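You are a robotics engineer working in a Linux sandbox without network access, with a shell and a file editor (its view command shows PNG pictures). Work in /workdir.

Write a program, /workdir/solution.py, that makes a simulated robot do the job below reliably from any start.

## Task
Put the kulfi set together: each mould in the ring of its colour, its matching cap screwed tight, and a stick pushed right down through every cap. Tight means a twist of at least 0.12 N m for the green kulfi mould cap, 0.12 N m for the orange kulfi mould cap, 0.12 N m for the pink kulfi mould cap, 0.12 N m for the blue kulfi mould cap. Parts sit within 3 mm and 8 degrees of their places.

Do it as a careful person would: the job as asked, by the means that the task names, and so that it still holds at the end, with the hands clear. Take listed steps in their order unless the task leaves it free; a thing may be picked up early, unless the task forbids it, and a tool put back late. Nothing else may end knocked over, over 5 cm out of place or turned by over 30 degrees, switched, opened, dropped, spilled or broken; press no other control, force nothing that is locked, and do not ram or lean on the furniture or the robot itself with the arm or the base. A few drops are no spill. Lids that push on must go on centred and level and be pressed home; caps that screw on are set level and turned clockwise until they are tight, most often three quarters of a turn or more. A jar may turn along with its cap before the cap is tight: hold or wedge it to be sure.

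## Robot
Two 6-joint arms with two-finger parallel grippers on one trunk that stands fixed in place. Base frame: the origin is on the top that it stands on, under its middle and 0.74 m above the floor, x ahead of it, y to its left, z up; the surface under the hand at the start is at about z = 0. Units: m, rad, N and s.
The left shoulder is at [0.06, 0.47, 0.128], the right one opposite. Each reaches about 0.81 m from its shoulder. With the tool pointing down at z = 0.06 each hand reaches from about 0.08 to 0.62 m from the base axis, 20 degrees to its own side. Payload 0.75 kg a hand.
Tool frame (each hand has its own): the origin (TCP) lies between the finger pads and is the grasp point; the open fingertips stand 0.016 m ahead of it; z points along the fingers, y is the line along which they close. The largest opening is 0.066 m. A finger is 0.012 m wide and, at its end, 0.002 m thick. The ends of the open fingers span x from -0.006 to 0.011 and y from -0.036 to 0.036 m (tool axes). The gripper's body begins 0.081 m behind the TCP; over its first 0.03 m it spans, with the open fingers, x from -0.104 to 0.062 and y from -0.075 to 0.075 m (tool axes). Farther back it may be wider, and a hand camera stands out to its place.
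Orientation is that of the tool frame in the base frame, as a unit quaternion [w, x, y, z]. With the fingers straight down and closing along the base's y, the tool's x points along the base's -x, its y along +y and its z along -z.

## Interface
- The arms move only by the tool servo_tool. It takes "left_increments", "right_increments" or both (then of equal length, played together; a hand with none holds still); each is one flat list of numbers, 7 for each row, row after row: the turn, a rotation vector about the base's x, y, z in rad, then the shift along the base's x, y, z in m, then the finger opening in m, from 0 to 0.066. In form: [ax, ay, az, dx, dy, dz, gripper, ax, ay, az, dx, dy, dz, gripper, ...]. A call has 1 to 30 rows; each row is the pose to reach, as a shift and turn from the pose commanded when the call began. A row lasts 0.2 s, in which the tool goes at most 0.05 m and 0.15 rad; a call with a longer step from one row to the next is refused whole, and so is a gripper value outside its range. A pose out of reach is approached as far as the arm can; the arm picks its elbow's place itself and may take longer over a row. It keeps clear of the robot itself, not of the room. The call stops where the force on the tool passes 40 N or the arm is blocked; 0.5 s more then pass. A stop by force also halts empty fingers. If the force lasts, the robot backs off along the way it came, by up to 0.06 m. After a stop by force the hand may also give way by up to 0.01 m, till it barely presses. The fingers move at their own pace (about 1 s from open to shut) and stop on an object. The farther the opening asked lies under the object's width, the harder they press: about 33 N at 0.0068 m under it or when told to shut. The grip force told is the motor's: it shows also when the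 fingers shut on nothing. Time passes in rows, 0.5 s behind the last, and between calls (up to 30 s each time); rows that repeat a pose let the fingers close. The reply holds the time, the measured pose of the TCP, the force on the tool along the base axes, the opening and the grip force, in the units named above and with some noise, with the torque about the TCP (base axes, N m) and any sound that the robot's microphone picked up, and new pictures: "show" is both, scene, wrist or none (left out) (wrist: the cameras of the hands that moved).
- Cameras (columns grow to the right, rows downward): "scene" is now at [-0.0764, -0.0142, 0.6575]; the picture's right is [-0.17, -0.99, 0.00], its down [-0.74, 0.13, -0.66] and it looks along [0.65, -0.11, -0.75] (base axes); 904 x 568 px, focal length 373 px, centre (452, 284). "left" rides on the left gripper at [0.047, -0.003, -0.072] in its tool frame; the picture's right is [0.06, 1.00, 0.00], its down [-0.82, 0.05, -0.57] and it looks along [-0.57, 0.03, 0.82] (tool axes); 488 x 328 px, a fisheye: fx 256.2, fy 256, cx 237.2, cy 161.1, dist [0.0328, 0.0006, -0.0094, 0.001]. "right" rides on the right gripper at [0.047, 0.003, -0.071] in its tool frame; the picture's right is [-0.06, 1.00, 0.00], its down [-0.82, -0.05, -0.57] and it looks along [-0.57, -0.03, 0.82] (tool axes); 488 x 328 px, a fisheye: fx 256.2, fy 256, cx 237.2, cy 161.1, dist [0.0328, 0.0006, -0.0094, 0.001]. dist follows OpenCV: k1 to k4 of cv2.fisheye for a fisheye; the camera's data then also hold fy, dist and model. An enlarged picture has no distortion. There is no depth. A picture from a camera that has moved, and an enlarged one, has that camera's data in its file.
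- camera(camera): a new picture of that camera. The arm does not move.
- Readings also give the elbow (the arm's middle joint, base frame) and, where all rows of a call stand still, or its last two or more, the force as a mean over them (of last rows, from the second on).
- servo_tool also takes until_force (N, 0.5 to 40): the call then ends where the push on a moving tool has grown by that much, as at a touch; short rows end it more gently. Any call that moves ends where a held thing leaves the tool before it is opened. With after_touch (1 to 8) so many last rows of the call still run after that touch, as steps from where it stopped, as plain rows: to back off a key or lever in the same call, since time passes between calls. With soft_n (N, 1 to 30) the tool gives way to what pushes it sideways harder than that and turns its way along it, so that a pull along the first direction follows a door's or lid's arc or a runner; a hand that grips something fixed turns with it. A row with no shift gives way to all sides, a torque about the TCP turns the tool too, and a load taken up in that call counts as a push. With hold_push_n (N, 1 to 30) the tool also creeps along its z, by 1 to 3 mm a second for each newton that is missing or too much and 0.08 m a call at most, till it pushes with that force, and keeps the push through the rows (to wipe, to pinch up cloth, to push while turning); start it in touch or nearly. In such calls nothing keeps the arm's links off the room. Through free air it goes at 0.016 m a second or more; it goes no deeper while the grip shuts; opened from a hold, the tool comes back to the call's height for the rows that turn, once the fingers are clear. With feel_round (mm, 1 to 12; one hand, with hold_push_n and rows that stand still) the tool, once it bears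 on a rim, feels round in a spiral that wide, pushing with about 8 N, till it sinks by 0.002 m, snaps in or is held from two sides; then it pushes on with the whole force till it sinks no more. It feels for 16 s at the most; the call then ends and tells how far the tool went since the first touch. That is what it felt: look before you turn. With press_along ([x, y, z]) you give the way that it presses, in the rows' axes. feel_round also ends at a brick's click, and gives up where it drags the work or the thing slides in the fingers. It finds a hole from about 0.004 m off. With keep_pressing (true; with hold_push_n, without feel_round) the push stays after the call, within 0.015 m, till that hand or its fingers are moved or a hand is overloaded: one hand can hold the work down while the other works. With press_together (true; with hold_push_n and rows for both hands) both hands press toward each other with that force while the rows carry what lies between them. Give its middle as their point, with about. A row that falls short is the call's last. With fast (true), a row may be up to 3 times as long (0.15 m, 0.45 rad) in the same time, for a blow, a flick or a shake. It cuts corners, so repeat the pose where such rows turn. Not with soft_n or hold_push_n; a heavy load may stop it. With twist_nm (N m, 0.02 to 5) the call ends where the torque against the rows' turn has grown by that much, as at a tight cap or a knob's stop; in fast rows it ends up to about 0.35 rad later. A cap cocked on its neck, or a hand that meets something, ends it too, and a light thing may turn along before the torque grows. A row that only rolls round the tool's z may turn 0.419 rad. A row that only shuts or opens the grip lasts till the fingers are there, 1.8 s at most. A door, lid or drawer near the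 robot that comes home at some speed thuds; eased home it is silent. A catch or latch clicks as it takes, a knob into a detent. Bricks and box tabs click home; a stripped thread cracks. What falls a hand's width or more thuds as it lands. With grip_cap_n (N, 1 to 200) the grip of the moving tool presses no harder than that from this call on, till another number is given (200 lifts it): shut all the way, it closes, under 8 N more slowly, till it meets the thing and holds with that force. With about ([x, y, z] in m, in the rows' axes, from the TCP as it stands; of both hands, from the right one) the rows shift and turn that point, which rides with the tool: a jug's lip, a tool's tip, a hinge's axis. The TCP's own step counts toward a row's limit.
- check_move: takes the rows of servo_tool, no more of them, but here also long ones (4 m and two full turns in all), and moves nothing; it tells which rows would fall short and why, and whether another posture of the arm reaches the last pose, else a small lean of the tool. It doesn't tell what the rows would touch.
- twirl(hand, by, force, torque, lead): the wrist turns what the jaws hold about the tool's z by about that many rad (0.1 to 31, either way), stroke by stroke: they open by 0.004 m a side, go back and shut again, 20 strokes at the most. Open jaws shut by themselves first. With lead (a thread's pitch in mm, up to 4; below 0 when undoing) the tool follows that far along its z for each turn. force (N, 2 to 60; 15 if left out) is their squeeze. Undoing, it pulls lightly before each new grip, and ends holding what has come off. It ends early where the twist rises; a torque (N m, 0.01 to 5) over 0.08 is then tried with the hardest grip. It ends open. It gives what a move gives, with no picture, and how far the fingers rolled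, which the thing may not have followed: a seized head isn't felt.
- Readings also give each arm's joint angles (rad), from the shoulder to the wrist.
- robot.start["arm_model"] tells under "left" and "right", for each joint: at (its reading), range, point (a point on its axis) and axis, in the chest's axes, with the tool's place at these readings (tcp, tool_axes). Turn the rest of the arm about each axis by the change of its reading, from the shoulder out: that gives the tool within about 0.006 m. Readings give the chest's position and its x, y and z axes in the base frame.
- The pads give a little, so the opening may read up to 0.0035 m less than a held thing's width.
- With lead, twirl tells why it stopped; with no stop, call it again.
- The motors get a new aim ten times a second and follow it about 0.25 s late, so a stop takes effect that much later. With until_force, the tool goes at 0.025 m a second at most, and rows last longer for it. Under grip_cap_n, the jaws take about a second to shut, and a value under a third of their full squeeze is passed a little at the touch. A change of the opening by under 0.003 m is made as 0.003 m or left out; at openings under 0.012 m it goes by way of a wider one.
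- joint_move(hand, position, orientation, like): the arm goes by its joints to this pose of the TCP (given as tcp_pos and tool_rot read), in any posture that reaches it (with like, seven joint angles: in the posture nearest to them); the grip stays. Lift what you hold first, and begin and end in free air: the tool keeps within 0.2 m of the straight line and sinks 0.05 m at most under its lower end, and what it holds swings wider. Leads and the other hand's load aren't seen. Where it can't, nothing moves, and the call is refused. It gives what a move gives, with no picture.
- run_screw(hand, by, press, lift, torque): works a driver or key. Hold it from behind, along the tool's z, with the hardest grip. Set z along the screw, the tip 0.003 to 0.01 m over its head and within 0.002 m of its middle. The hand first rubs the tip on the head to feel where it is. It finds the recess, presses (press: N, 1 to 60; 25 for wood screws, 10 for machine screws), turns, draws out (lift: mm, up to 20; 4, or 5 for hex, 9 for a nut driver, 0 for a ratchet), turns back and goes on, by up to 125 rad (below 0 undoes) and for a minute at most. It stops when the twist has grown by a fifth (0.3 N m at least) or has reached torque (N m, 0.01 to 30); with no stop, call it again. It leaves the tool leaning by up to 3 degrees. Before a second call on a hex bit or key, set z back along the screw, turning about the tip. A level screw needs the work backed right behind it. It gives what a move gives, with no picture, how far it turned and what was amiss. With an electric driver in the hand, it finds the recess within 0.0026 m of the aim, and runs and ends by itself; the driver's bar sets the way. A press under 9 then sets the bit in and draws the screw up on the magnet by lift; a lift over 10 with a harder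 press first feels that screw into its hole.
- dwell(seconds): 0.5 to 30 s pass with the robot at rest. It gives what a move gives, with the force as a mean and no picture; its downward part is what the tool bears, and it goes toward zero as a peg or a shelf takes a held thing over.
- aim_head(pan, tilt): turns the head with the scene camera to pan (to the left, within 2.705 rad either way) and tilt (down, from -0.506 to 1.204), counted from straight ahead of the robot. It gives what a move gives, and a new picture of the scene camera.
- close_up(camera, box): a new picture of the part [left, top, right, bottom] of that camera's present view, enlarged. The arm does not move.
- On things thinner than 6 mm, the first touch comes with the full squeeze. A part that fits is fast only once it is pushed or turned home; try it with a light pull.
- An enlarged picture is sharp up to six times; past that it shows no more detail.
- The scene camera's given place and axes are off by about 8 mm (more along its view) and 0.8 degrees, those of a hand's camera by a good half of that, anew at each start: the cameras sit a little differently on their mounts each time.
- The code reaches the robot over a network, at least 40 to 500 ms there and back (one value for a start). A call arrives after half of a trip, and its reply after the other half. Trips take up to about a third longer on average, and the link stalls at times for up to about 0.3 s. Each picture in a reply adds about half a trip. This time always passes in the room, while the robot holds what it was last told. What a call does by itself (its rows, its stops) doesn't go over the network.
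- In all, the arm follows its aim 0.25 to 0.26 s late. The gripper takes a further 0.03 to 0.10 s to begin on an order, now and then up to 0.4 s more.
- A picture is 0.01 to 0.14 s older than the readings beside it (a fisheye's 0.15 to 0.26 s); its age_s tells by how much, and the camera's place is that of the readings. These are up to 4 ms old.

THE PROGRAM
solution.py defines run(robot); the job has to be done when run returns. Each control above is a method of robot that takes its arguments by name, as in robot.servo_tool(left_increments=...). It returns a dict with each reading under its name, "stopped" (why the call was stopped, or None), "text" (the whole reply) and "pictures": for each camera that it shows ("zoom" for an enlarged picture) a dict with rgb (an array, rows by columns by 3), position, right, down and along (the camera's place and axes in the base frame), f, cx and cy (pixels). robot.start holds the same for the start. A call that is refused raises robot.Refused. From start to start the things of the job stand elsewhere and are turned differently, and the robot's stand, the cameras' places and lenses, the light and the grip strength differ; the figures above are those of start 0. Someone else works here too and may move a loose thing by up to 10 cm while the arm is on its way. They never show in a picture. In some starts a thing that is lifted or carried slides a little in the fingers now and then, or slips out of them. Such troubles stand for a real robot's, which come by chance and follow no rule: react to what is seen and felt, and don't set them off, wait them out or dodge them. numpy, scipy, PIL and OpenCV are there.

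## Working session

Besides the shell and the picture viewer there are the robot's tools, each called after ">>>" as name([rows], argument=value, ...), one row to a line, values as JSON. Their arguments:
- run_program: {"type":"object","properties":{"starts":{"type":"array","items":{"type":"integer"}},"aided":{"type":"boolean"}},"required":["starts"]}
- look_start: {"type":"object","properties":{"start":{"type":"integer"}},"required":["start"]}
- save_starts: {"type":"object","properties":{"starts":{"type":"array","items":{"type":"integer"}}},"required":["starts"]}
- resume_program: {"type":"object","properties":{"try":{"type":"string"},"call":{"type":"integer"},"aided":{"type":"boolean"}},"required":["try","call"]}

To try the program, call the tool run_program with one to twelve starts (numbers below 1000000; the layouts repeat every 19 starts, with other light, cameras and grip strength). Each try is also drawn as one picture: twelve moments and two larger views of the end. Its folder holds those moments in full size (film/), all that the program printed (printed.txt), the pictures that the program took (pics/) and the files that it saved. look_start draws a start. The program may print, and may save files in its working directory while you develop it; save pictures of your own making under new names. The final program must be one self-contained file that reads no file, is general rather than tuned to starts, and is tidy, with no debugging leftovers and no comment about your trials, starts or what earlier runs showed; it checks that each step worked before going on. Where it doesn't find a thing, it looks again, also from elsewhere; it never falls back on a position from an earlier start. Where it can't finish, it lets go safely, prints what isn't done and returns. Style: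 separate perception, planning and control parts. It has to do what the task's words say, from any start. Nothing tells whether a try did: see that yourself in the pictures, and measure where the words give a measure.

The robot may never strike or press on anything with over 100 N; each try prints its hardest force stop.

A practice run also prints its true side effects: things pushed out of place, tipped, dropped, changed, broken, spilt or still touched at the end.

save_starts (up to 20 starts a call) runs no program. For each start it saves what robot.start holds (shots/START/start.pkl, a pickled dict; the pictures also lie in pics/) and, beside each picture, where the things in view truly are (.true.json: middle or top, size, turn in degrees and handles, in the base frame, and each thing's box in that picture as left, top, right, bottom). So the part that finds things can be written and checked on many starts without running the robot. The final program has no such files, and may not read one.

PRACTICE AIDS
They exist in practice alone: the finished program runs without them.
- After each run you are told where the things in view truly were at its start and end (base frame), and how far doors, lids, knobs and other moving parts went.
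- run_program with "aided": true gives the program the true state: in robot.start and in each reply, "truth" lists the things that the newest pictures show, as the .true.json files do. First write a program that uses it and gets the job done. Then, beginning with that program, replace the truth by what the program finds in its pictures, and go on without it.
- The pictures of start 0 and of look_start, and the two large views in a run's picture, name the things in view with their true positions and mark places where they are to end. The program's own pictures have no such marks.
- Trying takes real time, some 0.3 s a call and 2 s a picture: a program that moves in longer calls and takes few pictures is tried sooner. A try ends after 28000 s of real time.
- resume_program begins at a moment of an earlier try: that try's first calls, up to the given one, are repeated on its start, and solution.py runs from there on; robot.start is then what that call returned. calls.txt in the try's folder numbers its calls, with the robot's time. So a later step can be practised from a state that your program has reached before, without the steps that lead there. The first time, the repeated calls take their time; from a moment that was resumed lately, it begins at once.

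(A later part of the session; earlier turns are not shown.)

>>> run_program(starts=[132,133,135,137,139,141,143,145], aided=true)

```text
start 132: the program ran to its end; ended at 1237 s after 769 calls; force stops 0; side effects: none; picture: runs/032_start132/film.png
truly, at the start (base frame, m): kulfi stand middle [0.276, -0.062, 0.034], turned -93.0 degrees; green kulfi mould middle [0.323, -0.296, 0.051], turned -115.0 degrees; kulfi stick middle [0.159, 0.005, 0.079], turned -107.0 degrees; orange kulfi mould middle [0.339, 0.172, 0.051], turned -111.0 degrees; kulfi stick middle [0.149, -0.029, 0.079], turned -107.0 degrees; pink kulfi mould middle [0.36, 0.301, 0.051], turned -97.0 degrees; kulfi stick middle [0.139, -0.064, 0.079], turned -107.0 degrees; blue kulfi mould middle [0.441, -0.385, 0.051], turned -123.0 degrees; kulfi stick middle [0.128, -0.098, 0.079], turned -107.0 degrees; green kulfi mould cap middle [0.102, 0.095, 0.01], turned 93.0 degrees; orange kulfi mould cap middle [0.244, -0.305, 0.01], turned 103.0 degrees; pink kulfi mould cap middle [0.138, -0.19, 0.01], turned -8.0 degrees; blue kulfi mould cap middle [0.175, 0.264, 0.01], turned -17.0 degrees; stick block middle [0.142, -0.044, 0.018], turned -107.0 degrees; leaflet middle [0.553, -0.016, 0.133], turned -91.0 degrees
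truly, at the end (base frame, m): kulfi stand middle [0.276, -0.063, 0.034], turned -93.0 degrees; green kulfi mould middle [0.281, 0.058, 0.061], turned -95.0 degrees; kulfi stick middle [0.281, 0.058, 0.087], turned -26.0 degrees; orange kulfi mould middle [0.277, -0.024, 0.061], turned 45.0 degrees; kulfi stick middle [0.267, -0.185, 0.087], turned -132.0 degrees; pink kulfi mould middle [0.273, -0.104, 0.061], turned 42.0 degrees; kulfi stick middle [0.273, -0.105, 0.087], turned -150.0 degrees; blue kulfi mould middle [0.267, -0.185, 0.061], turned -179.0 degrees; kulfi stick middle [0.278, -0.024, 0.087], turned -150.0 degrees; green kulfi mould cap middle [0.281, 0.058, 0.111], turned -102.0 degrees; orange kulfi mould cap middle [0.277, -0.024, 0.111], turned 64.0 degrees; pink kulfi mould cap middle [0.273, -0.104, 0.111], turned -8.0 degrees; blue kulfi mould cap middle [0.267, -0.185, 0.111], turned 119.0 degrees
.....................................................................................................................................................................................................................................................................................................................................................................................................................................................................................................................................................................................................................................................................................................................................................................................................................................................................................................................................................................................................................................................................................................................................................................................................................................................................................................................................................................................................................................................................................................................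..............................................................................................................................................................................................................................................................................................................................................................................................................................................................................................................................................................................................................................................................................................................................................................................................................................................................................................................................................................................................................................................................................

start 133: the program ran to its end; ended at 1493 s after 912 calls; force stops 0; side effects: kulfi pink is still touched; picture: runs/032_start133/film.png
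truly, at the start (base frame, m): kulfi stand middle [0.326, -0.035, 0.034], turned 87.0 degrees; green kulfi mould middle [0.336, -0.267, 0.051], turned -89.0 degrees; kulfi stick middle [0.198, -0.005, 0.079], turned -121.0 degrees; orange kulfi mould middle [0.353, 0.212, 0.051], turned -120.0 degrees; kulfi stick middle [0.179, -0.036, 0.079], turned -121.0 degrees; pink kulfi mould middle [0.487, 0.19, 0.051], turned -51.0 degrees; kulfi stick middle [0.16, -0.066, 0.079], turned -121.0 degrees; blue kulfi mould middle [0.36, -0.387, 0.051], turned -52.0 degrees; kulfi stick middle [0.142, -0.097, 0.079], turned -121.0 degrees; green kulfi mould cap middle [0.209, 0.149, 0.01], turned 156.0 degrees; orange kulfi mould cap middle [0.276, -0.441, 0.01], turned 9.0 degrees; pink kulfi mould cap middle [0.158, -0.196, 0.01], turned 125.0 degrees; blue kulfi mould cap middle [0.287, 0.306, 0.01], turned 172.0 degrees; leaflet middle [0.531, -0.152, 0.133], turned -94.0 degrees; stick block middle [0.169, -0.049, 0.018], turned -121.0 degrees
truly, at the end (base frame, m): kulfi stand middle [0.324, -0.035, 0.034], turned 87.0 degrees; green kulfi mould middle [0.318, -0.154, 0.061], turned -156.0 degrees; kulfi stick middle [0.327, 0.086, 0.087], turned -88.0 degrees; orange kulfi mould middle [0.321, -0.076, 0.061], turned 155.0 degrees; kulfi stick middle [0.178, -0.037, 0.079], turned -121.0 degrees; pink kulfi mould middle [0.289, 0.428, 0.312], turned 75.0 degrees; kulfi stick middle [0.321, -0.077, 0.087], turned -8.0 degrees; blue kulfi mould middle [0.328, 0.086, 0.061], turned -93.0 degrees; kulfi stick middle [0.317, -0.155, 0.087], turned -162.0 degrees; green kulfi mould cap middle [0.318, -0.154, 0.111], turned -100.0 degrees; orange kulfi mould cap middle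 [0.321, -0.076, 0.111], turned 150.0 degrees; pink kulfi mould cap middle [0.119, 0.059, 0.01], turned 156.0 degrees; blue kulfi mould cap middle [0.328, 0.086, 0.111], turned 105.0 degrees; leaflet middle [0.531, -0.152, 0.133], turned -94.0 degrees
....................................................................................................................................................................................................................................................................................................................................................................................................................................................................................................................................................................................................................................................................................................................................................................................................................................................................................................................................................................................................................................................................................................................................................................................................................................................................................................................................................................................................................................................................................................................................................................................................................................................................................................................................................................................................................................................................................................................................................................................................................................................................................................................................................................................................................................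...............................................................................................................................................................................................................................................................................................................................................................

start 135: the program ran to its end; ended at 2030 s after 1255 calls; force stops 0; side effects: none; picture: runs/032_start135/film.png
truly, at the start (base frame, m): kulfi stand middle [0.371, -0.021, 0.034], turned -96.0 degrees; green kulfi mould middle [0.426, -0.244, 0.051], turned -86.0 degrees; kulfi stick middle [0.22, 0.079, 0.079], turned -111.0 degrees; orange kulfi mould middle [0.458, 0.256, 0.051], turned -107.0 degrees; kulfi stick middle [0.208, 0.046, 0.079], turned -111.0 degrees; pink kulfi mould middle [0.429, 0.377, 0.051], turned -113.0 degrees; kulfi stick middle [0.195, 0.012, 0.079], turned -111.0 degrees; blue kulfi mould middle [0.53, -0.324, 0.051], turned -72.0 degrees; kulfi stick middle [0.182, -0.022, 0.079], turned -111.0 degrees; green kulfi mould cap middle [0.348, 0.298, 0.01], turned -105.0 degrees; orange kulfi mould cap middle [0.233, -0.311, 0.01], turned -48.0 degrees; pink kulfi mould cap middle [0.338, -0.331, 0.01], turned -16.0 degrees; blue kulfi mould cap middle [0.261, 0.352, 0.01], turned -168.0 degrees; stick block middle [0.2, 0.031, 0.018], turned -111.0 degrees; leaflet middle [0.614, -0.048, 0.133], turned -104.0 degrees
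truly, at the end (base frame, m): kulfi stand middle [0.371, -0.021, 0.034], turned -96.0 degrees; green kulfi mould middle [0.384, 0.099, 0.061], turned 3.0 degrees; kulfi stick middle [0.384, 0.1, 0.087], turned -96.0 degrees; orange kulfi mould middle [0.374, 0.018, 0.061], turned 41.0 degrees; kulfi stick middle [0.104, 0.128, 0.003], turned 89.0 degrees; pink kulfi mould middle [0.368, -0.06, 0.061], turned 102.0 degrees; kulfi stick middle [0.099, 0.087, 0.007], turned -167.0 degrees; blue kulfi mould middle [0.358, -0.14, 0.061], turned -129.0 degrees; kulfi stick middle [0.374, 0.018, 0.087], turned -91.0 degrees; green kulfi mould cap middle [0.384, 0.099, 0.111], turned -62.0 degrees; orange kulfi mould cap middle [0.374, 0.018, 0.111], turned -151.0 degrees; pink kulfi mould cap middle [0.368, -0.06, 0.111], turned 68.0 degrees; blue kulfi mould cap middle [0.358, -0.14, 0.111], turned 140.0 degrees
...................................................................................................................................................................................................................................................................................................................................................................................................................................................................................................................................................................................................................................................................................................................................................................................................................................................................................................................................................................................................................................................................................................................................................................................................................................................................................................................................................................................................................................................................................................................................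................................................................................................................................................................................................................................................................................................................................................................................................................................................................................................................................................................................................................................................................................................................................................................................................................................................................................................................................................................................................................................................................

start 137: the program ran to its end; ended at 1468 s after 875 calls; force stops 0; side effects: none; picture: runs/032_start137/film.png
truly, at the start (base frame, m): kulfi stand middle [0.392, -0.071, 0.034], turned -74.0 degrees; green kulfi mould middle [0.483, -0.316, 0.051], turned -87.0 degrees; kulfi stick middle [0.184, 0.02, 0.079], turned -74.0 degrees; orange kulfi mould middle [0.37, 0.183, 0.051], turned -112.0 degrees; kulfi stick middle [0.194, -0.015, 0.079], turned -74.0 degrees; pink kulfi mould middle [0.441, 0.325, 0.051], turned -109.0 degrees; kulfi stick middle [0.204, -0.049, 0.079], turned -74.0 degrees; blue kulfi mould middle [0.405, -0.342, 0.051], turned -116.0 degrees; kulfi stick middle [0.214, -0.084, 0.079], turned -74.0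 degrees; green kulfi mould cap middle [0.15, 0.154, 0.01], turned 162.0 degrees; orange kulfi mould cap middle [0.336, -0.488, 0.01], turned -67.0 degrees; pink kulfi mould cap middle [0.236, -0.379, 0.01], turned 59.0 degrees; blue kulfi mould cap middle [0.265, 0.339, 0.01], turned 111.0 degrees; stick block middle [0.196, -0.031, 0.018], turned -74.0 degrees; leaflet middle [0.648, 0.018, 0.133], turned -85.0 degrees
truly, at the end (base frame, m): kulfi stand middle [0.392, -0.071, 0.034], turned -74.0 degrees; green kulfi mould middle [0.36, 0.044, 0.061], turned 82.0 degrees; kulfi stick middle [0.425, -0.186, 0.087], turned -70.0 degrees; orange kulfi mould middle [0.38, -0.034, 0.061], turned 114.0 degrees; kulfi stick middle [0.36, 0.044, 0.087], turned -95.0 degrees; pink kulfi mould middle [0.402, -0.109, 0.061], turned 176.0 degrees; kulfi stick middle [0.402, -0.108, 0.087], turned 7.0 degrees; blue kulfi mould middle [0.425, -0.187, 0.061], turned -75.0 degrees; kulfi stick middle [0.381, -0.035, 0.087], turned -94.0 degrees; green kulfi mould cap middle [0.36, 0.044, 0.111], turned 118.0 degrees; orange kulfi mould cap middle [0.38, -0.034, 0.111], turned 85.0 degrees; pink kulfi mould cap middle [0.402, -0.109, 0.111], turned -68.0 degrees; blue kulfi mould cap middle [0.425, -0.187, 0.111], turned 157.0 degrees
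................................................................................................................................................................................................................................................................................................................................................................................................................................................................................................................................................................................................................................................................................................................................................................................................................................................................................................................................................................................................................................................................................................................................................................................................................................................................................................................................................................................................................................................................................................................................................................................................................................................................................................................................................................................................................................................................................................................................................................................................................................................................................................................................................................................................................................................................................................................................................................................................................................................................................................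...................................................................................................

start 139: the program ran to its end; ended at 1581 s after 958 calls; force stops 0; side effects: none; picture: runs/032_start139/film.png
truly, at the start (base frame, m): kulfi stand middle [0.38, -0.125, 0.034], turned 66.0 degrees; green kulfi mould middle [0.354, -0.351, 0.051], turned -78.0 degrees; kulfi stick middle [0.181, -0.031, 0.079], turned -93.0 degrees; orange kulfi mould middle [0.377, 0.158, 0.051], turned -64.0 degrees; kulfi stick middle [0.179, -0.067, 0.079], turned -93.0 degrees; pink kulfi mould middle [0.406, 0.25, 0.051], turned -111.0 degrees; kulfi stick middle [0.178, -0.102, 0.079], turned -93.0 degrees; blue kulfi mould middle [0.351, -0.473, 0.051], turned -63.0 degrees; kulfi stick middle [0.176, -0.138, 0.079], turned -93.0 degrees; green kulfi mould cap middle [0.171, 0.115, 0.01], turned -134.0 degrees; orange kulfi mould cap middle [0.197, -0.454, 0.01], turned -11.0 degrees; pink kulfi mould cap middle [0.126, -0.221, 0.01], turned 178.0 degrees; blue kulfi mould cap middle [0.261, 0.174, 0.01], turned -139.0 degrees; stick block middle [0.177, -0.083, 0.018], turned -93.0 degrees; leaflet middle [0.614, -0.1, 0.133], turned -90.0 degrees
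truly, at the end (base frame, m): kulfi stand middle [0.354, -0.136, 0.034], turned 70.0 degrees; green kulfi mould middle [0.313, -0.248, 0.061], turned -142.0 degrees; kulfi stick middle [0.367, -0.099, 0.087], turned -116.0 degrees; orange kulfi mould middle [0.34, -0.174, 0.061], turned -127.0 degrees; kulfi stick middle [0.339, -0.175, 0.087], turned -103.0 degrees; pink kulfi mould middle [0.366, -0.099, 0.061], turned -108.0 degrees; kulfi stick middle [0.313, -0.249, 0.087], turned -111.0 degrees; blue kulfi mould middle [0.395, -0.025, 0.061], turned 1.0 degrees; kulfi stick middle [0.395, -0.025, 0.087], turned -95.0 degrees; green kulfi mould cap middle [0.313, -0.248, 0.111], turned 148.0 degrees; orange kulfi mould cap middle [0.34, -0.174, 0.111], turned -95.0 degrees; pink kulfi mould cap middle [0.366, -0.099, 0.111], turned 67.0 degrees; blue kulfi mould cap middle [0.395, -0.025, 0.111], turned -141.0 degrees
..................................................................................................................................................................................................................................................................................................................................................................................................................................................................................................................................................................................................................................................................................................................................................................................................................................................................................................................................................................................................................................................................................................................................................................................................................................................................................................................................................................................................................................................................................................................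.................................................................................................................................................................................................................................................................................................................................................................................................................................................................................................................................................................................................................................................................................................................................................................................................................................................................................................................................................................................................................................................................................

start 141: the program ran to its end; ended at 1367 s after 867 calls; force stops 0; side effects: none; picture: runs/032_start141/film.png
truly, at the start (base frame, m): kulfi stand middle [0.429, -0.084, 0.034], turned -108.0 degrees; green kulfi mould middle [0.332, -0.343, 0.051], turned -67.0 degrees; kulfi stick middle [0.26, 0.016, 0.079], turned -117.0 degrees; orange kulfi mould middle [0.376, 0.159, 0.051], turned -101.0 degrees; kulfi stick middle [0.243, -0.016, 0.079], turned -117.0 degrees; pink kulfi mould middle [0.427, 0.244, 0.051], turned -59.0 degrees; kulfi stick middle [0.227, -0.048, 0.079], turned -117.0 degrees; blue kulfi mould middle [0.387, -0.433, 0.051], turned -93.0 degrees; kulfi stick middle [0.21, -0.08, 0.079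], turned -117.0 degrees; green kulfi mould cap middle [0.178, 0.117, 0.01], turned 172.0 degrees; orange kulfi mould cap middle [0.294, -0.442, 0.01], turned 59.0 degrees; pink kulfi mould cap middle [0.213, -0.17, 0.01], turned 139.0 degrees; blue kulfi mould cap middle [0.152, 0.275, 0.01], turned 175.0 degrees; stick block middle [0.234, -0.03, 0.018], turned -117.0 degrees; leaflet middle [0.657, -0.1, 0.133], turned -90.0 degrees
truly, at the end (base frame, m): kulfi stand middle [0.391, -0.071, 0.034], turned -106.0 degrees; green kulfi mould middle [0.423, 0.046, 0.061], turned -147.0 degrees; kulfi stick middle [0.422, 0.047, 0.087], turned -87.0 degrees; orange kulfi mould middle [0.402, -0.034, 0.061], turned -93.0 degrees; kulfi stick middle [0.38, -0.109, 0.087], turned -132.0 degrees; pink kulfi mould middle [0.381, -0.108, 0.061], turned -18.0 degrees; kulfi stick middle [0.357, -0.187, 0.087], turned -154.0 degrees; blue kulfi mould middle [0.358, -0.187, 0.061], turned 47.0 degrees; kulfi stick middle [0.403, -0.035, 0.087], turned -167.0 degrees; green kulfi mould cap middle [0.423, 0.046, 0.111], turned -51.0 degrees; orange kulfi mould cap middle [0.402, -0.034, 0.111], turned 109.0 degrees; pink kulfi mould cap middle [0.381, -0.108, 0.111], turned 108.0 degrees; blue kulfi mould cap middle [0.358, -0.187, 0.111], turned 99.0 degrees
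................................................................................................................................................................................................................................................................................................................................................................................................................................................................................................................................................................................................................................................................................................................................................................................................................................................................................................................................................................................................................................................................................................................................................................................................................................................................................................................................................................................................................................................................................................................................................................................................................................................................................................................................................................................................................................................................................................................................................................................................................................................................................................................................................................................................................................................................................................................................................................................................................................................................................................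...................................................................................................

start 143: the program ran to its end; ended at 1344 s after 835 calls; force stops 0; side effects: none; picture: runs/032_start143/film.png
truly, at the start (base frame, m): kulfi stand middle [0.295, -0.119, 0.034], turned -89.0 degrees; green kulfi mould middle [0.432, -0.286, 0.051], turned -57.0 degrees; kulfi stick middle [0.19, -0.03, 0.079], turned -92.0 degrees; orange kulfi mould middle [0.403, 0.158, 0.051], turned -115.0 degrees; kulfi stick middle [0.188, -0.066, 0.079], turned -92.0 degrees; pink kulfi mould middle [0.358, 0.272, 0.051], turned -81.0 degrees; kulfi stick middle [0.187, -0.102, 0.079], turned -92.0 degrees; blue kulfi mould middle [0.408, -0.389, 0.051], turned -78.0 degrees; kulfi stick middle [0.186, -0.138, 0.079], turned -92.0 degrees; green kulfi mould cap middle [0.169, 0.135, 0.01], turned 94.0 degrees; orange kulfi mould cap middle [0.21, -0.46, 0.01], turned 178.0 degrees; pink kulfi mould cap middle [0.171, -0.304, 0.01], turned -154.0 degrees; blue kulfi mould cap middle [0.14, 0.254, 0.01], turned -16.0 degrees; stick block middle [0.186, -0.082, 0.018], turned -92.0 degrees; leaflet middle [0.6, 0.004, 0.133], turned -92.0 degrees
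truly, at the end (base frame, m): kulfi stand middle [0.295, -0.119, 0.034], turned -89.0 degrees; green kulfi mould middle [0.293, 0.001, 0.061], turned -34.0 degrees; kulfi stick middle [0.295, -0.24, 0.087], turned -123.0 degrees; orange kulfi mould middle [0.293, -0.08, 0.061], turned -47.0 degrees; kulfi stick middle [0.294, -0.159, 0.087], turned -92.0 degrees; pink kulfi mould middle [0.295, -0.158, 0.061], turned -21.0 degrees; kulfi stick middle [0.293, -0.08, 0.087], turned -89.0 degrees; blue kulfi mould middle [0.296, -0.24, 0.061], turned 34.0 degrees; kulfi stick middle [0.292, 0.001, 0.087], turned 75.0 degrees; green kulfi mould cap middle [0.293, 0.001, 0.111], turned 84.0 degrees; orange kulfi mould cap middle [0.293, -0.08, 0.111], turned -142.0 degrees; pink kulfi mould cap middle [0.295, -0.158, 0.111], turned 158.0 degrees; blue kulfi mould cap middle [0.296, -0.24, 0.111], turned 105.0 degrees
.............................................................................................................................................................................................................................................................................................................................................................................................................................................................................................................................................................................................................................................................................................................................................................................................................................................................................................................................................................................................................................................................................................................................................................................................................................................................................................................................................................................................................................................................................................................................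......................................................................................................................................................................................................................................................................................................................................................................................................................................................................................................................................................................................................................................................................................................................................................................................................................................................................................................................................................................................................................................................................

start 145: the program ran to its end; ended at 1478 s after 845 calls; force stops 1, the hardest at 44 N; side effects: none; picture: runs/032_start145/film.png
truly, at the start (base frame, m): kulfi stand middle [0.25, 0.0, 0.034], turned -90.0 degrees; green kulfi mould middle [0.309, -0.265, 0.051], turned -78.0 degrees; kulfi stick middle [0.121, 0.063, 0.079], turned -96.0 degrees; orange kulfi mould middle [0.331, 0.263, 0.051], turned -117.0 degrees; kulfi stick middle [0.117, 0.027, 0.079], turned -96.0 degrees; pink kulfi mould middle [0.276, 0.388, 0.051], turned -85.0 degrees; kulfi stick middle [0.114, -0.008, 0.079], turned -96.0 degrees; blue kulfi mould middle [0.419, -0.282, 0.051], turned -99.0 degrees; kulfi stick middle [0.11, -0.044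, 0.079], turned -96.0 degrees; green kulfi mould cap middle [0.031, 0.158, 0.01], turned -46.0 degrees; orange kulfi mould cap middle [0.218, -0.352, 0.01], turned 170.0 degrees; pink kulfi mould cap middle [0.15, -0.227, 0.01], turned -155.0 degrees; blue kulfi mould cap middle [0.128, 0.202, 0.01], turned -69.0 degrees; leaflet middle [0.511, -0.005, 0.133], turned -93.0 degrees
truly, at the end (base frame, m): kulfi stand middle [0.25, 0.001, 0.034], turned -90.0 degrees; green kulfi mould middle [0.251, 0.121, 0.061], turned -29.0 degrees; kulfi stick middle [0.248, -0.121, 0.087], turned -80.0 degrees; orange kulfi mould middle [0.249, 0.042, 0.061], turned -177.0 degrees; kulfi stick middle [0.25, -0.041, 0.087], turned -170.0 degrees; pink kulfi mould middle [0.249, -0.041, 0.061], turned -1.0 degrees; kulfi stick middle [0.251, 0.121, 0.087], turned -31.0 degrees; blue kulfi mould middle [0.248, -0.12, 0.061], turned -20.0 degrees; kulfi stick middle [0.249, 0.043, 0.087], turned -100.0 degrees; green kulfi mould cap middle [0.251, 0.121, 0.111], turned -35.0 degrees; orange kulfi mould cap middle [0.249, 0.042, 0.111], turned -114.0 degrees; pink kulfi mould cap middle [0.249, -0.041, 0.111], turned 153.0 degrees; blue kulfi mould cap middle [0.248, -0.12, 0.111], turned 130.0 degrees
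................................................................................................................................................................................................................................................................................................................................................................................................................................................................................................................................................................................................................................................................................................................................................................................................................................................................................................................................................................................................................................................................................................................................................................................................................................................................................................................................................................................................................................................................................................................................................................................................................................................................................................................................................................................................................................................................................................................................................................................................................................................................................................................................................................................................................................................................................................................................................................................................................................................................................................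...................................................................................................
```

```bash
cd /workdir && cp dev/solution_batch4.py solution.py && for s in 132 133 135 137 139 141 143 145; do echo "=== $s"; grep -E "STAGE|TIGHT|Setback|setback|CRASH|ABORT|Not done|Stopped|LET GO|put_down|handover|together" runs/032_start$s/printed.txt | cut -c1-220; done
```

```text
=== 132
STAGE {}
#70 handover
#115 handover
#161 handover
#206 put_down [380. -20. 102.]
#233 handover
#511 put_down [100. 100.   0.]
#512 (setback in) fit_cap aim_along ['fit_cap', 'start_cap', 'fetch', 'pass_on', 'put_down', 'move', 'travel', 'travel', 'glide', 'aim_along']
Setback: stopped in row 5 (left hand): the held thing left the tool; the commanded pose is now the measured one
#533 put_down [100. 100.   0.]
The kulfi set is put together
=== 133
STAGE {('mould', np.str_('pink')): 'lay', ('mould', np.str_('blue')): 'tight', ('cap', np.str_('green')): 'lay', ('stick', np.str_('orange')): 'lay'}
#68 put_down [120.  80. 102.]
#89 handover
#134 handover
#180 STAGE lay pink mould
#180 LET GO pink mould
#189 STAGE tight mould pink
#189 TIGHT left pink mould Spot(height=0.09, depth=0.008, width=0.043) tool lean 42.2 at [378.3 175.9  23.8]
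#194 (setback in) fit_mould grasp ['fit_mould', 'seat_mould', 'fetch', '_staged_pick', 'pick_up', 'grasp']
Setback: the pink mould is not where it was
#235 STAGE tight mould blue
#235 TIGHT right blue mould Spot(height=0.02, depth=0.008, width=0.026) tool lean 0.5 at [ 360.9 -385.2   40.7]
#249 handover
#295 STAGE lay green cap
#295 LET GO green cap
#304 STAGE tight cap green
#304 TIGHT left green cap Spot(height=0.0175, depth=0.0135, width=0.013) tool lean 0.1 at [214.6 216.3   5.8]
#317 put_down [120.  80.   0.]
#485 (setback in) fit_cap sight_mouth ['fit_cap', 'start_cap', 'centre_cap', 'sight_mouth']
Setback: the mouth of the pink mould is not in its place
#500 (setback in) fit_cap sight_mouth ['fit_cap', 'start_cap', 'centre_cap', 'sight_mouth']
Setback: the mouth of the pink mould is not in its place
#515 (setback in) fit_cap sight_mouth ['fit_cap', 'start_cap', 'centre_cap', 'sight_mouth']
Setback: the mouth of the pink mould is not in its place
#530 (setback in) fit_cap sight_mouth ['fit_cap', 'start_cap', 'centre_cap', 'sight_mouth']
Setback: the mouth of the pink mould is not in its place
#545 (setback in) fit_cap sight_mouth ['fit_cap', 'start_cap', 'centre_cap', 'sight_mouth']
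Setback: the mouth of the pink mould is not in its place
#560 (setback in) fit_cap sight_mouth ['fit_cap', 'start_cap', 'centre_cap', 'sight_mouth']
Setback: the mouth of the pink mould is not in its place
#570 LET GO pink cap
#701 STAGE lay stick
#701 LET GO stick
#710 STAGE tight stick orange
#710 TIGHT left stick Spot(height=0.133, depth=0.014, width=0.005) tool lean 0.0 at [178.   98.4   3. ]
#727 handover
#855 (setback in) fit_mould check_load ['fit_mould', 'seat_mould', 'check_load']
Setback: the pink mould is not in the hand as it was
#862 LET GO pink mould
#884 handover
#900 (setback in) fit_mould aim_along ['fit_mould', 'seat_mould', 'fetch', 'pass_on', 'hand_over', 'grasp', 'grip', 'aim_along']
Setback: stopped in row 1 (right hand): the held thing left the tool; the commanded pose is now the measured one
ABORTED
=== 135
STAGE {('mould', np.str_('blue')): 'lay', ('mould', np.str_('pink')): 'lay', ('cap', np.str_('green')): 'tight', ('stick', np.str_('orange')): 'lay'}
#68 handover
#112 handover
#161 STAGE lay pink mould
#161 LET GO pink mould
#170 STAGE tight mould pink
#170 TIGHT right pink mould Spot(height=0.02, depth=0.008, width=0.026) tool lean 0.3 at [ 238.1 -150.4   42.2]
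#184 handover
#229 STAGE lay blue mould
#229 LET GO blue mould
#239 STAGE tight mould blue
#239 TIGHT right blue mould Spot(height=0.09, depth=0.008, width=0.043) tool lean 8.6 at [ 186.1 -284.    21. ]
#253 put_down [49.2 90.6 17.6]
#279 handover
#315 STAGE tight cap green
#315 TIGHT left green cap Spot(height=0.0175, depth=0.0135, width=0.013) tool lean 0.2 at [350.3 292.7   6.3]
#328 put_down [100. 120.   0.]
#411 put_down [100. 120.   0.]
#577 put_down [ 100. -120.    0.]
#717 STAGE lay stick
#717 LET GO stick
#726 STAGE tight stick orange
#726 TIGHT left stick Spot(height=0.0725, depth=0.014, width=0.005) tool lean 0.0 at [375.7 214.    3. ]
#739 put_down [ 27.5 120.    3. ]
#758 LET GO stick
#854 (setback in) fit_stick pick_up ['fit_stick', 'fetch', '_staged_pick', 'pick_up']
Setback: no stick for the pink ring is to be seen
#904 (setback in) fit_stick pick_up ['fit_stick', 'fetch', '_staged_pick', 'pick_up']
Setback: no stick for the pink ring is to be seen
#954 (setback in) fit_stick pick_up ['fit_stick', 'fetch', '_staged_pick', 'pick_up']
Setback: no stick for the blue ring is to be seen
#1004 (setback in) fit_stick pick_up ['fit_stick', 'fetch', '_staged_pick', 'pick_up']
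Setback: no stick for the blue ring is to be seen
#1054 (setback in) fit_stick pick_up ['fit_stick', 'fetch', '_staged_pick', 'pick_up']
Setback: no stick for the pink ring is to be seen
#1104 (setback in) fit_stick pick_up ['fit_stick', 'fetch', '_staged_pick', 'pick_up']
Setback: no stick for the pink ring is to be seen
#1154 (setback in) fit_stick pick_up ['fit_stick', 'fetch', '_staged_pick', 'pick_up']
Setback: no stick for the blue ring is to be seen
#1204 (setback in) fit_stick pick_up ['fit_stick', 'fetch', '_staged_pick', 'pick_up']
Setback: no stick for the blue ring is to be seen
#1254 (setback in) fit_stick pick_up ['fit_stick', 'fetch', '_staged_pick', 'pick_up']
Setback: no stick for the pink ring is to be seen
ABORTED
=== 137
STAGE {('mould', np.str_('orange')): 'lay', ('mould', np.str_('blue')): 'tight', ('cap', np.str_('pink')): 'lay', ('stick', np.str_('green')): 'lay'}
#68 handover
#118 STAGE lay orange mould
#118 LET GO orange mould
#127 STAGE tight mould orange
#127 TIGHT right orange mould Spot(height=0.057, depth=0.008, width=0.044) tool lean 17.3 at [497.9 -25.5  41. ]
#140 handover
#188 handover
#222 STAGE tight mould blue
#222 TIGHT right blue mould Spot(height=0.02, depth=0.008, width=0.026) tool lean 0.4 at [ 407.7 -344.2   40.9]
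#235 put_down [ 100. -120.  102.]
#258 handover
#377 (setback in) fit_cap grasp ['fit_cap', 'start_cap', 'fetch', '_staged_pick', 'pick_up', 'grasp']
Setback: the orange cap is not where it was
#468 STAGE lay pink cap
#468 LET GO pink cap
#477 STAGE tight cap pink
#477 TIGHT right pink cap Spot(height=0.0175, depth=0.0135, width=0.013) tool lean 10.0 at [ 459.6 -285.4    7.1]
#491 put_down [ 100. -120.    0.]
#587 put_down [ 100. -120.    0.]
#681 STAGE lay stick
#681 LET GO stick
#690 STAGE tight stick green
#690 TIGHT left stick Spot(height=0.012, depth=0.014, width=0.005) tool lean 10.0 at [454.9 114.7   3. ]
#703 put_down [ 27.5 120.    3. ]
#832 handover
The kulfi set is put together
=== 139
STAGE {('mould', np.str_('orange')): 'lay', ('mould', np.str_('pink')): 'lay', ('cap', np.str_('blue')): 'tight', ('stick', np.str_('green')): 'lay'}
#83 put_down [260.  40. 102.]
#108 handover
#153 STAGE lay orange mould
#153 LET GO orange mould
#162 STAGE tight mould orange
#162 TIGHT left orange mould Spot(height=0.057, depth=0.008, width=0.044) tool lean 0.5 at [428.3  63.8  41.1]
#179 handover
#225 STAGE lay pink mould
#225 LET GO pink mould
#234 STAGE tight mould pink
#234 TIGHT right pink mould Spot(height=0.02, depth=0.008, width=0.026) tool lean 0.4 at [283.4 -33.   42.1]
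#248 handover
#295 handover
#341 put_down [140.  80.   0.]
#433 put_down [140.  80.   0.]
#605 STAGE tight cap blue
#605 TIGHT left blue cap Spot(height=0.0175, depth=0.0135, width=0.013) tool lean 0.1 at [256.7 174.9   6.2]
#618 put_down [140.  80.   0.]
#713 STAGE lay stick
#713 LET GO stick
#722 STAGE tight stick green
#722 (setback in) fit_stick pick_up ['fit_stick', 'fetch', '_staged_pick', 'pick_up']
Setback: there is no way to get the stick to its ring
#831 TIGHT right stick Spot(height=0.0725, depth=0.014, width=0.005) tool lean 10.0 at [ 268.4 -112.6    3. ]
#848 put_down [67.5 80.   3. ]
#865 (setback in) fit_stick grasp ['fit_stick', 'fetch', '_staged_pick', 'pick_up', 'grasp']
Setback: the stick is not where it was
#872 TIGHT right stick Spot(height=0.04, depth=0.014, width=0.005) tool lean 10.0 at [136.7   3.1   3. ]
#889 put_down [67.5 80.   3. ]
#914 handover
The kulfi set is put together
=== 141
STAGE {('mould', np.str_('blue')): 'lay', ('mould', np.str_('orange')): 'tight', ('cap', np.str_('green')): 'tight', ('stick', np.str_('pink')): 'lay'}
#99 handover
#135 STAGE tight mould orange
#135 TIGHT left orange mould Spot(height=0.02, depth=0.008, width=0.026) tool lean 0.3 at [371.9 158.6  41.7]
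#148 handover
#195 handover
#242 STAGE lay blue mould
#242 LET GO blue mould
#251 STAGE tight mould blue
#251 TIGHT right blue mould Spot(height=0.02, depth=0.008, width=0.026) tool lean 0.3 at [ 476.4 -204.1   41.3]
#264 put_down [140.  20. 102.]
#285 handover
#318 STAGE tight cap green
#318 TIGHT left green cap Spot(height=0.0175, depth=0.0135, width=0.013) tool lean 0.1 at [174.7 115.8   6.1]
#331 put_down [140.  60.   0.]
#564 (setback in) fit_cap grasp ['fit_cap', 'start_cap', 'fetch', '_staged_pick', 'pick_up', 'grasp']
Setback: the blue cap is not where it was
#583 put_down [140.  40.   0.]
#747 STAGE lay stick
#747 LET GO stick
#756 STAGE tight stick pink
#756 TIGHT right stick Spot(height=0.012, depth=0.014, width=0.005) tool lean 0.0 at [ 242.  -230.4    3. ]
#769 put_down [103.8 -62.8   3. ]
#824 handover
The kulfi set is put together
=== 143
STAGE {('mould', np.str_('blue')): 'lay', ('mould', np.str_('pink')): 'tight', ('cap', np.str_('orange')): 'tight', ('stick', np.str_('green')): 'lay'}
#69 handover
#117 handover
#151 STAGE tight mould pink
#151 TIGHT left pink mould Spot(height=0.02, depth=0.008, width=0.026) tool lean 0.3 at [357.6 271.   42.2]
#164 handover
#211 STAGE lay blue mould
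#211 LET GO blue mould
#220 STAGE tight mould blue
#220 TIGHT right blue mould Spot(height=0.057, depth=0.008, width=0.044) tool lean 10.3 at [435.1 -13.7  40.9]
#237 put_down [120.  60. 102.]
#258 handover
#373 STAGE tight cap orange
#373 TIGHT right orange cap Spot(height=0.0175, depth=0.0135, width=0.013) tool lean 10.1 at [ 210.2 -462.6    6.3]
#390 put_down [140.  80.   0.]
#552 put_down [140.  80.   0.]
#646 STAGE lay stick
#646 LET GO stick
#655 STAGE tight stick green
#655 TIGHT right stick Spot(height=0.0725, depth=0.014, width=0.005) tool lean 0.0 at [149.8  76.3   3. ]
#672 handover
#690 (setback in) fit_stick check_load ['fit_stick', 'fetch', 'pass_on', 'hand_over', 'check_load']
Setback: the stick is not in the hand as it was
The kulfi set is put together
=== 145
STAGE {('mould', np.str_('orange')): 'lay', ('mould', np.str_('green')): 'tight', ('cap', np.str_('pink')): 'tight', ('stick', np.str_('blue')): 'lay'}
#54 STAGE tight mould green
#54 TIGHT right green mould Spot(height=0.02, depth=0.008, width=0.026) tool lean 0.5 at [ 306.8 -268.    41.2]
#67 handover
#113 STAGE lay orange mould
#113 LET GO orange mould
#122 STAGE tight mould orange
#122 TIGHT left orange mould Spot(height=0.02, depth=0.008, width=0.026) tool lean 0.4 at [346.5 227.7  41.4]
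#135 handover
#182 handover
#229 handover
#409 STAGE tight cap pink
#409 TIGHT right pink cap Spot(height=0.0175, depth=0.0135, width=0.013) tool lean 0.1 at [ 148.4 -230.7    5.7]
#422 put_down [  60. -160.    0.]
#525 put_down [  60. -140.    0.]
#684 (setback in) fit_stick grasp ['fit_stick', 'fetch', '_staged_pick', 'pick_up', 'grasp']
Setback: the stick is not where it was
#695 (setback in) fit_stick grasp ['fit_stick', 'fetch', '_staged_pick', 'pick_up', 'grasp']
Setback: the stick is not where it was
#715 STAGE lay stick
#715 LET GO stick
#724 STAGE tight stick blue
#724 TIGHT left stick Spot(height=0.133, depth=0.014, width=0.005) tool lean 0.0 at [150.5 127.3   3. ]
#736 (setback in) fit_stick aim_along ['fit_stick', 'fetch', '_staged_pick', 'pick_up', 'grasp', 'settle', 'glide', 'aim_along']
Setback: stopped in row 1 (left hand): the force on the tool passed its limit at 44 N (the readings are from after the stop); the commanded pose is now the measured one
#747 (setback in) fit_stick grasp ['fit_stick', 'fetch', '_staged_pick', 'pick_up', 'grasp']
Setback: the stick is not where it was
#802 handover
The kulfi set is put together
```

```bash
cd /workdir && awk '/^#1(8|9)[0-9] |^#2[0-3][0-9] |^#4(7|8|9)[0-9] |^#8[4-9][0-9] |^#9[0-9][0-9] /' runs/032_start133/printed.txt | cut -c1-230; cat dev/util.py
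```

```text
#180   see pink mould OK moved [ 2.  -0.9  1.4] turn 0.8 sup 0.21 share 1.00 err ([-1.1, 2.1, -2.5], 'tilt', 0.9, 179)
#180   in hand left pink mould pad [-0.   0.2 -2.2] lean (-179.5, -0.1) gap 0.0441
#180 STAGE lay pink mould
#180 LET GO pink mould
#183 releasing pink mould [321.3 239.7 128.6] tilt 151.7 z 76.5 xy [342.1 220.9] q6 -0.00 F [ 0.  -0.6  2.2] T [0.06 0.09 0.03] gap 0.0439
#185 released left
#185 checkpoint 185
#188   stand [324.3 -32.4  68. ] 87.1
#188   headopening 0.0203 score 0.68 [ 318.5 -153.   112. ] [ 0.2 -0.8  0. ]
#188   stack green {'mould': [0.2, -0.8, 0.0]}
#188   headopening 0.0203 score 0.60 [321.3 -72.3 112. ] [-1.  0.  0.]
#188   stack orange {'mould': [-1.0, 0.0, 0.0]}
#188   stack pink {}
#188   stack blue {}
#189 parts ['ws^158,-66', 'ws^177,-35', 'ws^139,-97', 'ws^194,-4', 'gc^207,151', 'oc^277,-440', 'pmL378,175', 'pc^157,-195', 'bmv360,-385', 'bc^283,309'] done 2 fitted 2 leaflet [ 540. -152.    0.] [0.531, -0.152, 0.133] block [16
#189 STAGE tight mould pink
#189 TIGHT left pink mould Spot(height=0.09, depth=0.008, width=0.043) tool lean 42.2 at [378.3 175.9  23.8]
#194   see pink mould NO moved [ 5.  13.3  0.2] turn 20.9 sup 0.07 share 0.55 err ([25.0, 26.1, -29.0], 'tilt', 75.3, 134)
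#194 (setback in) fit_mould grasp ['fit_mould', 'seat_mould', 'fetch', '_staged_pick', 'pick_up', 'grasp']
#194 withdraw
#199 checkpoint 199
#200   stand [324.3 -32.4  68. ] 87.1
#200   headopening 0.0203 score 0.69 [ 318.3 -153.   112. ] [ 0.  -0.8  0. ]
#200   stack green {'mould': [0.0, -0.8, 0.0]}
#200   headopening 0.0203 score 0.60 [321.3 -72.3 112. ] [-1.  0.  0.]
#200   stack orange {'mould': [-1.0, 0.0, 0.0]}
#200   stack pink {}
#200   stack blue {}
#201 parts ['ws^176,-35', 'ws^139,-97', 'ws^158,-66', 'ws^193,-4', 'gc^207,151', 'oc^277,-440', 'pmL378,175', 'pc^157,-195', 'bmv360,-385', 'bc^283,309'] done 2 fitted 2 leaflet [ 540. -152.    0.] [0.531, -0.152, 0.133] block [16
#201 ==== DO fit_mould pink t 329.9 real 659
#206   see pink mould OK moved [ -1.7 -16.2   1.4] turn 29.8 sup 0.05 share 0.99 err ([14.6, -9.2, -27.1], 'tilt', 80.5, 134)
#209   see pink mould OK moved [-4.2 -5.8 -0.8] turn 12.0 sup 0.03 share 0.99 err ([8.9, -15.7, -27.4], 'tilt', 84.2, 134)
#215 grasped left pink mould pad [5.9 0.3 5.2] lean (-44.1, 0.5) gap 0.0426 q [-0.39  0.38  2.03 -1.16  0.91  1.4 ] lead [-36.3  10.5   6.9  10.3   2.8  -4.3] est [-72.5  14.3   9.6  80.8  -4.4  -9.3]
#218   see pink mould OK moved [-1.1  2.6  1.2] turn 4.3 sup 0.07 share 0.95 err ([-10.4, 2.3, -9.6], 'tilt', 79.1, 100)
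#218   in hand left pink mould pad [ 6.  -0.5  1.3] lean (-39.9, 0.1) gap 0.0426
#222   see pink mould OK moved [-1.  -0.9  1.4] turn 3.2 sup 0.06 share 0.93 err ([-12.7, -7.7, 1.2], 'tilt', 3.0, 26)
#222   in hand left pink mould pad [ 6.6 -0.6  0. ] lean (-36.6, 0.0) gap 0.0426
#222   ring pink OK shift [-2.6 -0.  -0.7] sup 0.399 44.0 48 0.0
#229 releasing pink mould [323.6   6.1  15.1] tilt 0.7 z 98.1 xy [327.1  10.9] q6 -1.38 F [-0.9  1.7  7.4] T [0.24 0.04 0.01] gap 0.041
#231 released left
#231 checkpoint 231
#234   stand [322.3 -32.8  68. ] 87.8
#234   headopening 0.0203 score 0.68 [ 318.  -153.6  112. ] [ 0.2 -0.8  0. ]
#234   stack green {'mould': [0.2, -0.8, 0.0]}
#234   headopening 0.0203 score 0.61 [320.  -72.8 112. ] [-0.8  0.   0. ]
#234   stack orange {'mould': [-0.8, 0.0, 0.0]}
#234   headopening 0.0203 score 0.03 [323.4   5.5 112. ] [-0.4 -1.6  0. ]
#234   headopening 0.005 score 0.06 [330.4  -1.9 121.5] [ 6.6 -9.   0. ]
#234   stack pink None
#234   stack blue {}
#235 parts ['ws^193,-4', 'ws^158,-66', 'ws^177,-34', 'ws^139,-97', 'gc^207,151', 'oc^277,-440', 'pc^157,-195', 'bmv360,-385', 'bc^283,309'] done 2 fitted 3 leaflet [ 540. -144.    0.] [0.531, -0.152, 0.133] block [167.9 -47.3   0.
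#235 ==== DO fit_mould blue t 379.7 real 773
#235 STAGE tight mould blue
#235 TIGHT right blue mould Spot(height=0.02, depth=0.008, width=0.026) tool lean 0.5 at [ 360.9 -385.2   40.7]
#471   see pink cap OK moved [-1.   2.9  0.2] turn 0.1 sup 0.15 share 1.00 err ([-1.3, 3.0, -1.6], 'tilt', 0.1, 0)
#474   see pink cap OK moved [ 0.  -0.1  0.6] turn 0.1 sup 0.15 share 1.00 err ([-1.3, 2.9, -1.0], 'tilt', 0.2, 0)
#478 grasped right pink cap pad [ 1.4  0.  12.4] lean (-0.1, 0.0) gap 0.0496 q [1.23 0.05 2.27 0.   0.82 0.24] lead [  7.5 -20.9  -9.1  -3.7  -5.4   5.9] est [  1.  -12.  -16.8  -0.2 -14.2   2.9]
#481   see pink cap OK moved [-0.4 -0.9 -0.3] turn 1.5 sup 0.14 share 0.99 err ([-1.0, 2.3, -0.9], 'tilt', 2.0, 0)
#481   in hand right pink cap pad [ 2.4 -0.1 12.7] lean (-1.6, 0.4) gap 0.0496
#485   see pink cap OK moved [-0.2 -0.1 -0.1] turn 0.2 sup 0.11 share 0.99 err ([-1.9, 1.9, -1.9], 'tilt', 1.0, 2)
#485   in hand right pink cap pad [ 2.2 -0.2 12.8] lean (-1.3, 0.4) gap 0.0496
#485   ring pink OK shift [0.3 0.  0.6] sup 0.252 36.0 36 0.0
#485   opening 0.0203 score 0.06 [330.9   2.5 112.6] [ 6.8 -4.6  0. ]
#485 (setback in) fit_cap sight_mouth ['fit_cap', 'start_cap', 'centre_cap', 'sight_mouth']
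#485 withdraw
#493   see pink cap OK moved [-0.1  0.  -0.2] turn 0.9 sup 0.14 share 0.99 err ([-0.0, 2.9, -1.2], 'tilt', 14.8, 12)
#493   in hand right pink cap pad [ 2.3 -0.2 13. ] lean (-2.3, 0.5) gap 0.0496
#493 checkpoint 493
#494   stand [322.3 -32.9  68. ] 87.8
#494   headopening 0.0203 score 0.10 [ 326.1 -161.8  112. ] [ 8.4 -9.   0. ]
#494   headopening 0.005 score 0.56 [ 317.7 -151.6  121.5] [0.  1.2 0. ]
#494   stack green {'mould': [0.0, 0.0, 0.0], 'cap': [0.0, 1.2, 0.0]}
#494   headopening 0.0203 score 0.07 [312.2 -78.7 112. ] [-8.6 -5.8  0. ]
#494   headopening 0.005 score 0.51 [321.  -71.5 121.5] [0.2 1.4 0. ]
#494   stack orange {'mould': [0.0, 0.0, 0.0], 'cap': [0.2, 1.4, 0.0]}
#494   headopening 0.0203 score 0.03 [321.6   6.7 112. ] [-2.2 -0.4  0. ]
#494   headopening 0.005 score 0.10 [327.2  -1.9 121.5] [ 3.4 -9.   0. ]
#494   stack pink None
#494   headopening 0.0203 score 0.58 [327.   87.2 112. ] [0.2 0.2 0. ]
#494   stack blue {'mould': [0.2, 0.2, 0.0]}
#495 parts ['ws^176,-35', 'ws^194,-4', 'ws^157,-66', 'ws^139,-97', 'bc^283,309'] done 5 fitted 6 leaflet [ 540. -144.    0.] [0.531, -0.152, 0.133] block [167.9 -47.    0. ]
#495 ==== DO fit_cap pink t 821.7 real 1734
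#842   see pink mould OK moved [ 0.9 -3.3 -0.3] turn 0.0 sup 0.03 share 0.90 err ([-28.7, 15.0, -33.1], 'tilt', 0.2, 108)
#848 grasped left pink mould pad [ 2.6 -0.1  5.5] lean (-0.1, -0.1) gap 0.0409 q [-1.06  0.71  0.91  0.01  1.52 -2.43] lead [-14.9 -28.7   0.7  -5.9  -6.8   0.8] est [-30.8 -12.4  -9.7 -51.3   8.9  15.7]
#851   see pink mould OK moved [-1.9 -5.7 -0.8] turn 10.6 sup 0.04 share 0.92 err ([-8.0, -4.3, -21.6], 'tilt', 10.6, 82)
#851   in hand left pink mould pad [3.5 0.4 6.8] lean (10.4, -0.6) gap 0.037
#855   see pink mould NO moved [ 0.3 -2.7 -8. ] turn 2.0 sup 0.01 share 0.88 err ([-1.1, 5.0, -30.8], 'tilt', 2.2, 72)
#855   see pink mould NO moved [-9.8 20.7 31.1] turn 6.1 sup 0.03 share 0.68 err ([-11.3, 29.5, 8.3], 'tilt', 6.7, 72)
#855 (setback in) fit_mould check_load ['fit_mould', 'seat_mould', 'check_load']
#855 withdraw
#862   see pink mould NO moved [ 4.  -2.3 -7.6] turn 3.0 sup 0.02 share 0.89 err ([-2.2, 5.4, -30.8], 'tilt', 1.2, 70)
#862   see pink mould NO moved [-0.6  0.1 19.1] turn 2.3 sup 0.02 share 0.78 err ([-6.7, 8.0, -4.2], 'tilt', 0.6, 70)
#862 LET GO pink mould
#865 releasing pink mould [ 60.5 177.2  25.7] tilt 10.3 z 118.1 xy [ 59.5 158.3] q6 0.01 F [ 0.5 -0.1  1.1] T [ 0.04 -0.04  0.06] gap 0.037
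#867 released left
#867 checkpoint 867
#870   stand [322.  -33.1  68. ] 87.8
#870   stack green {'mould': [0.0, 0.0, 0.0], 'cap': [0.0, 0.0, 0.0], 'stick': [0.0, 0.0, 0.0]}
#870   stack orange {'mould': [0.0, 0.0, 0.0], 'cap': [0.0, 0.0, 0.0], 'stick': [0.0, 0.0, 0.0]}
#870   stack pink {}
#870   stack blue {'mould': [0.0, 0.0, 0.0], 'cap': [0.0, 0.0, 0.0], 'stick': [0.0, 0.0, 0.0]}
#871 parts ['ws^176,-36', 'pc^116,60', 'pmL-58,78'] done 9 fitted 9 leaflet [ 540. -144.    0.] [0.531, -0.152, 0.133] block [167.6 -48.3   0. ]
#871 ==== DO fit_mould pink t 1420.0 real 3090
#876   see pink mould OK moved [ 0.2  1.5 -2.1] turn 5.2 sup 0.25 share 1.00 err ([-2.6, 0.9, -1.9], 'tilt', 88.9, 92)
#879   see pink mould OK moved [-0.3 -0.1 -0. ] turn 0.2 sup 0.23 share 1.00 err ([-2.9, 0.9, -1.9], 'tilt', 88.9, 92)
#881 grasped left pink mould pad [1.4 0.  0.7] lean (-100.1, -0.1) gap 0.0416 q [-1.92  0.25  2.01  0.15  0.67  1.79] lead [ 3.3 -4.6 -7.4 -4.2  3.7  1.8] est [  7.6  -7.4 -10.5  14.3  -3.9   3. ]
#884   see pink mould OK moved [-0.3  0.2 -0.3] turn 2.2 sup 0.19 share 1.00 err ([-3.1, 1.0, -2.6], 'tilt', 86.5, 93)
#884   in hand left pink mould pad [ 1.  -0.   0.9] lean (-102.2, 0.2) gap 0.0416
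#884 handover
#889   see pink mould OK moved [-2.4  5.5  4.5] turn 19.2 sup 0.09 share 0.94 err ([-4.2, 6.1, -7.1], 'tilt', 63.9, 87)
#889   in hand left pink mould pad [ 2.   1.9 -7. ] lean (-121.3, -2.4) gap 0.0416
#894   see pink mould OK moved [ -8.1 -25.    8.2] turn 3.6 sup 0.07 share 0.83 err ([-12.3, -18.7, 3.5], 'tilt', 67.5, 87)
#897   see pink mould OK moved [-1.2  3.1 -4.4] turn 1.0 sup 0.06 share 0.81 err ([-13.6, -15.6, -0.8], 'tilt', 68.1, 87)
#900 (setback in) fit_mould aim_along ['fit_mould', 'seat_mould', 'fetch', 'pass_on', 'hand_over', 'grasp', 'grip', 'aim_along']
#900 withdraw
#912   see pink mould OK moved [-2.2 -1.3 -3.7] turn 5.5 sup 0.22 share 0.99 err ([-2.1, 2.7, -2.3], 'tilt', 41.3, 139)
#912   in hand left pink mould pad [ 4.8  0.2 -3.9] lean (-126.7, -1.9) gap 0.041
import json, pickle, glob, os, sys, re
from PIL import Image
np.set_printoptions(suppress=True,linewidth=200,precision=4)
def load(path):
    path=re.sub(r'\.(png|json)$','',path)
    d=json.load(open(path+'.json')); d['rgb']=np.array(Image.open(path+'.png').convert('RGB')); return d
def q2R(q): return Rotation.from_quat([q[1],q[2],q[3],q[0]]).as_matrix()
def truth0(s):
    T={}
    for c in ('scene','left','right'):
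        for t in json.load(open(f'/workdir/shots/{s%19}/pics/000_{c}.true.json'))['things']:
            if t['name']=='kulfi stick': T.setdefault('sticks',set()).add(tuple(t['centre']))
            else: T[t['name']]=t
    return T
def overlay(view,items,edges=(),zoom=1):
    im=np.ascontiguousarray(np.clip(view.rgb*255,0,255).astype(np.uint8))
    im=cv2.resize(im,None,fx=zoom,fy=zoom,interpolation=cv2.INTER_CUBIC)
    for solid,pose in items:
        m=np.zeros(im.shape[:2],np.uint8)
        for piece in solid:
            px=(np.clip(view.project(pose@rim_points([piece],60)),-2000,3000)+0.5)*zoom-0.5
            cv2.fillConvexPoly(m,cv2.convexHull(np.int32(px*8)),1,shift=3)
        cv2.drawContours(im,cv2.findContours(m,cv2.RETR_LIST,cv2.CHAIN_APPROX_NONE)[0],-1,(255,255,0),1)
    for c in edges:
        px=np.int32((view.project(view.pose.p+view.edges(c)[0])+0.5)*zoom); px=px[(px>=0).all(1)&(px<im.shape[1::-1]).all(1)]
        im[px[:,1],px[:,0]]=(0,255,255)
    return im
def sheet(ims,cols,out='/workdir/v/a.png',scale=1):
    h=max(i.shape[0] for i in ims); w=max(i.shape[1] for i in ims); rows=-(-len(ims)//cols)
    W=np.zeros((h*rows,w*cols,3),np.uint8)
    for k,i in enumerate(ims): W[k//cols*h:k//cols*h+i.shape[0],k%cols*w:k%cols*w+i.shape[1]]=i
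    if scale!=1: W=cv2.resize(W,None,fx=scale,fy=scale,interpolation=cv2.INTER_AREA)
    Image.fromarray(W).save(out)
def run_log(d):
    """LOG and a map from call number to picture path"""
    L=pickle.load(open(d+'/log.pkl','rb'))
    files=sorted((f for f in glob.glob(d+'/pics/*.png') if not os.path.basename(f).startswith('000_')),key=lambda f:int(os.path.basename(f).split('_')[0]))
    idx=[i+1 for i,e in enumerate(L) if e and e[3]]
    assert len(files)==len(idx),(len(files),len(idx))
    return L,dict(zip(idx,files))
class _U(pickle.Unpickler):
    def persistent_load(self,n): return None if n=='ROBOT' else globals()[n]
def ck(path): return _U(open(path,'rb')).load()[0]
def view_of(j,path):
    p=load(path); cam=os.path.basename(path).split('_')[1][:-4]
    if cam=='zoom':
        cam='scene' if p['rgb'].shape[1]>600 or p['position'][0]<0.0 else min(('left','right'),key=lambda n:abs(p['position'][1]-(0.1 if n=='left' else -0.1)))
    return p,cam
```

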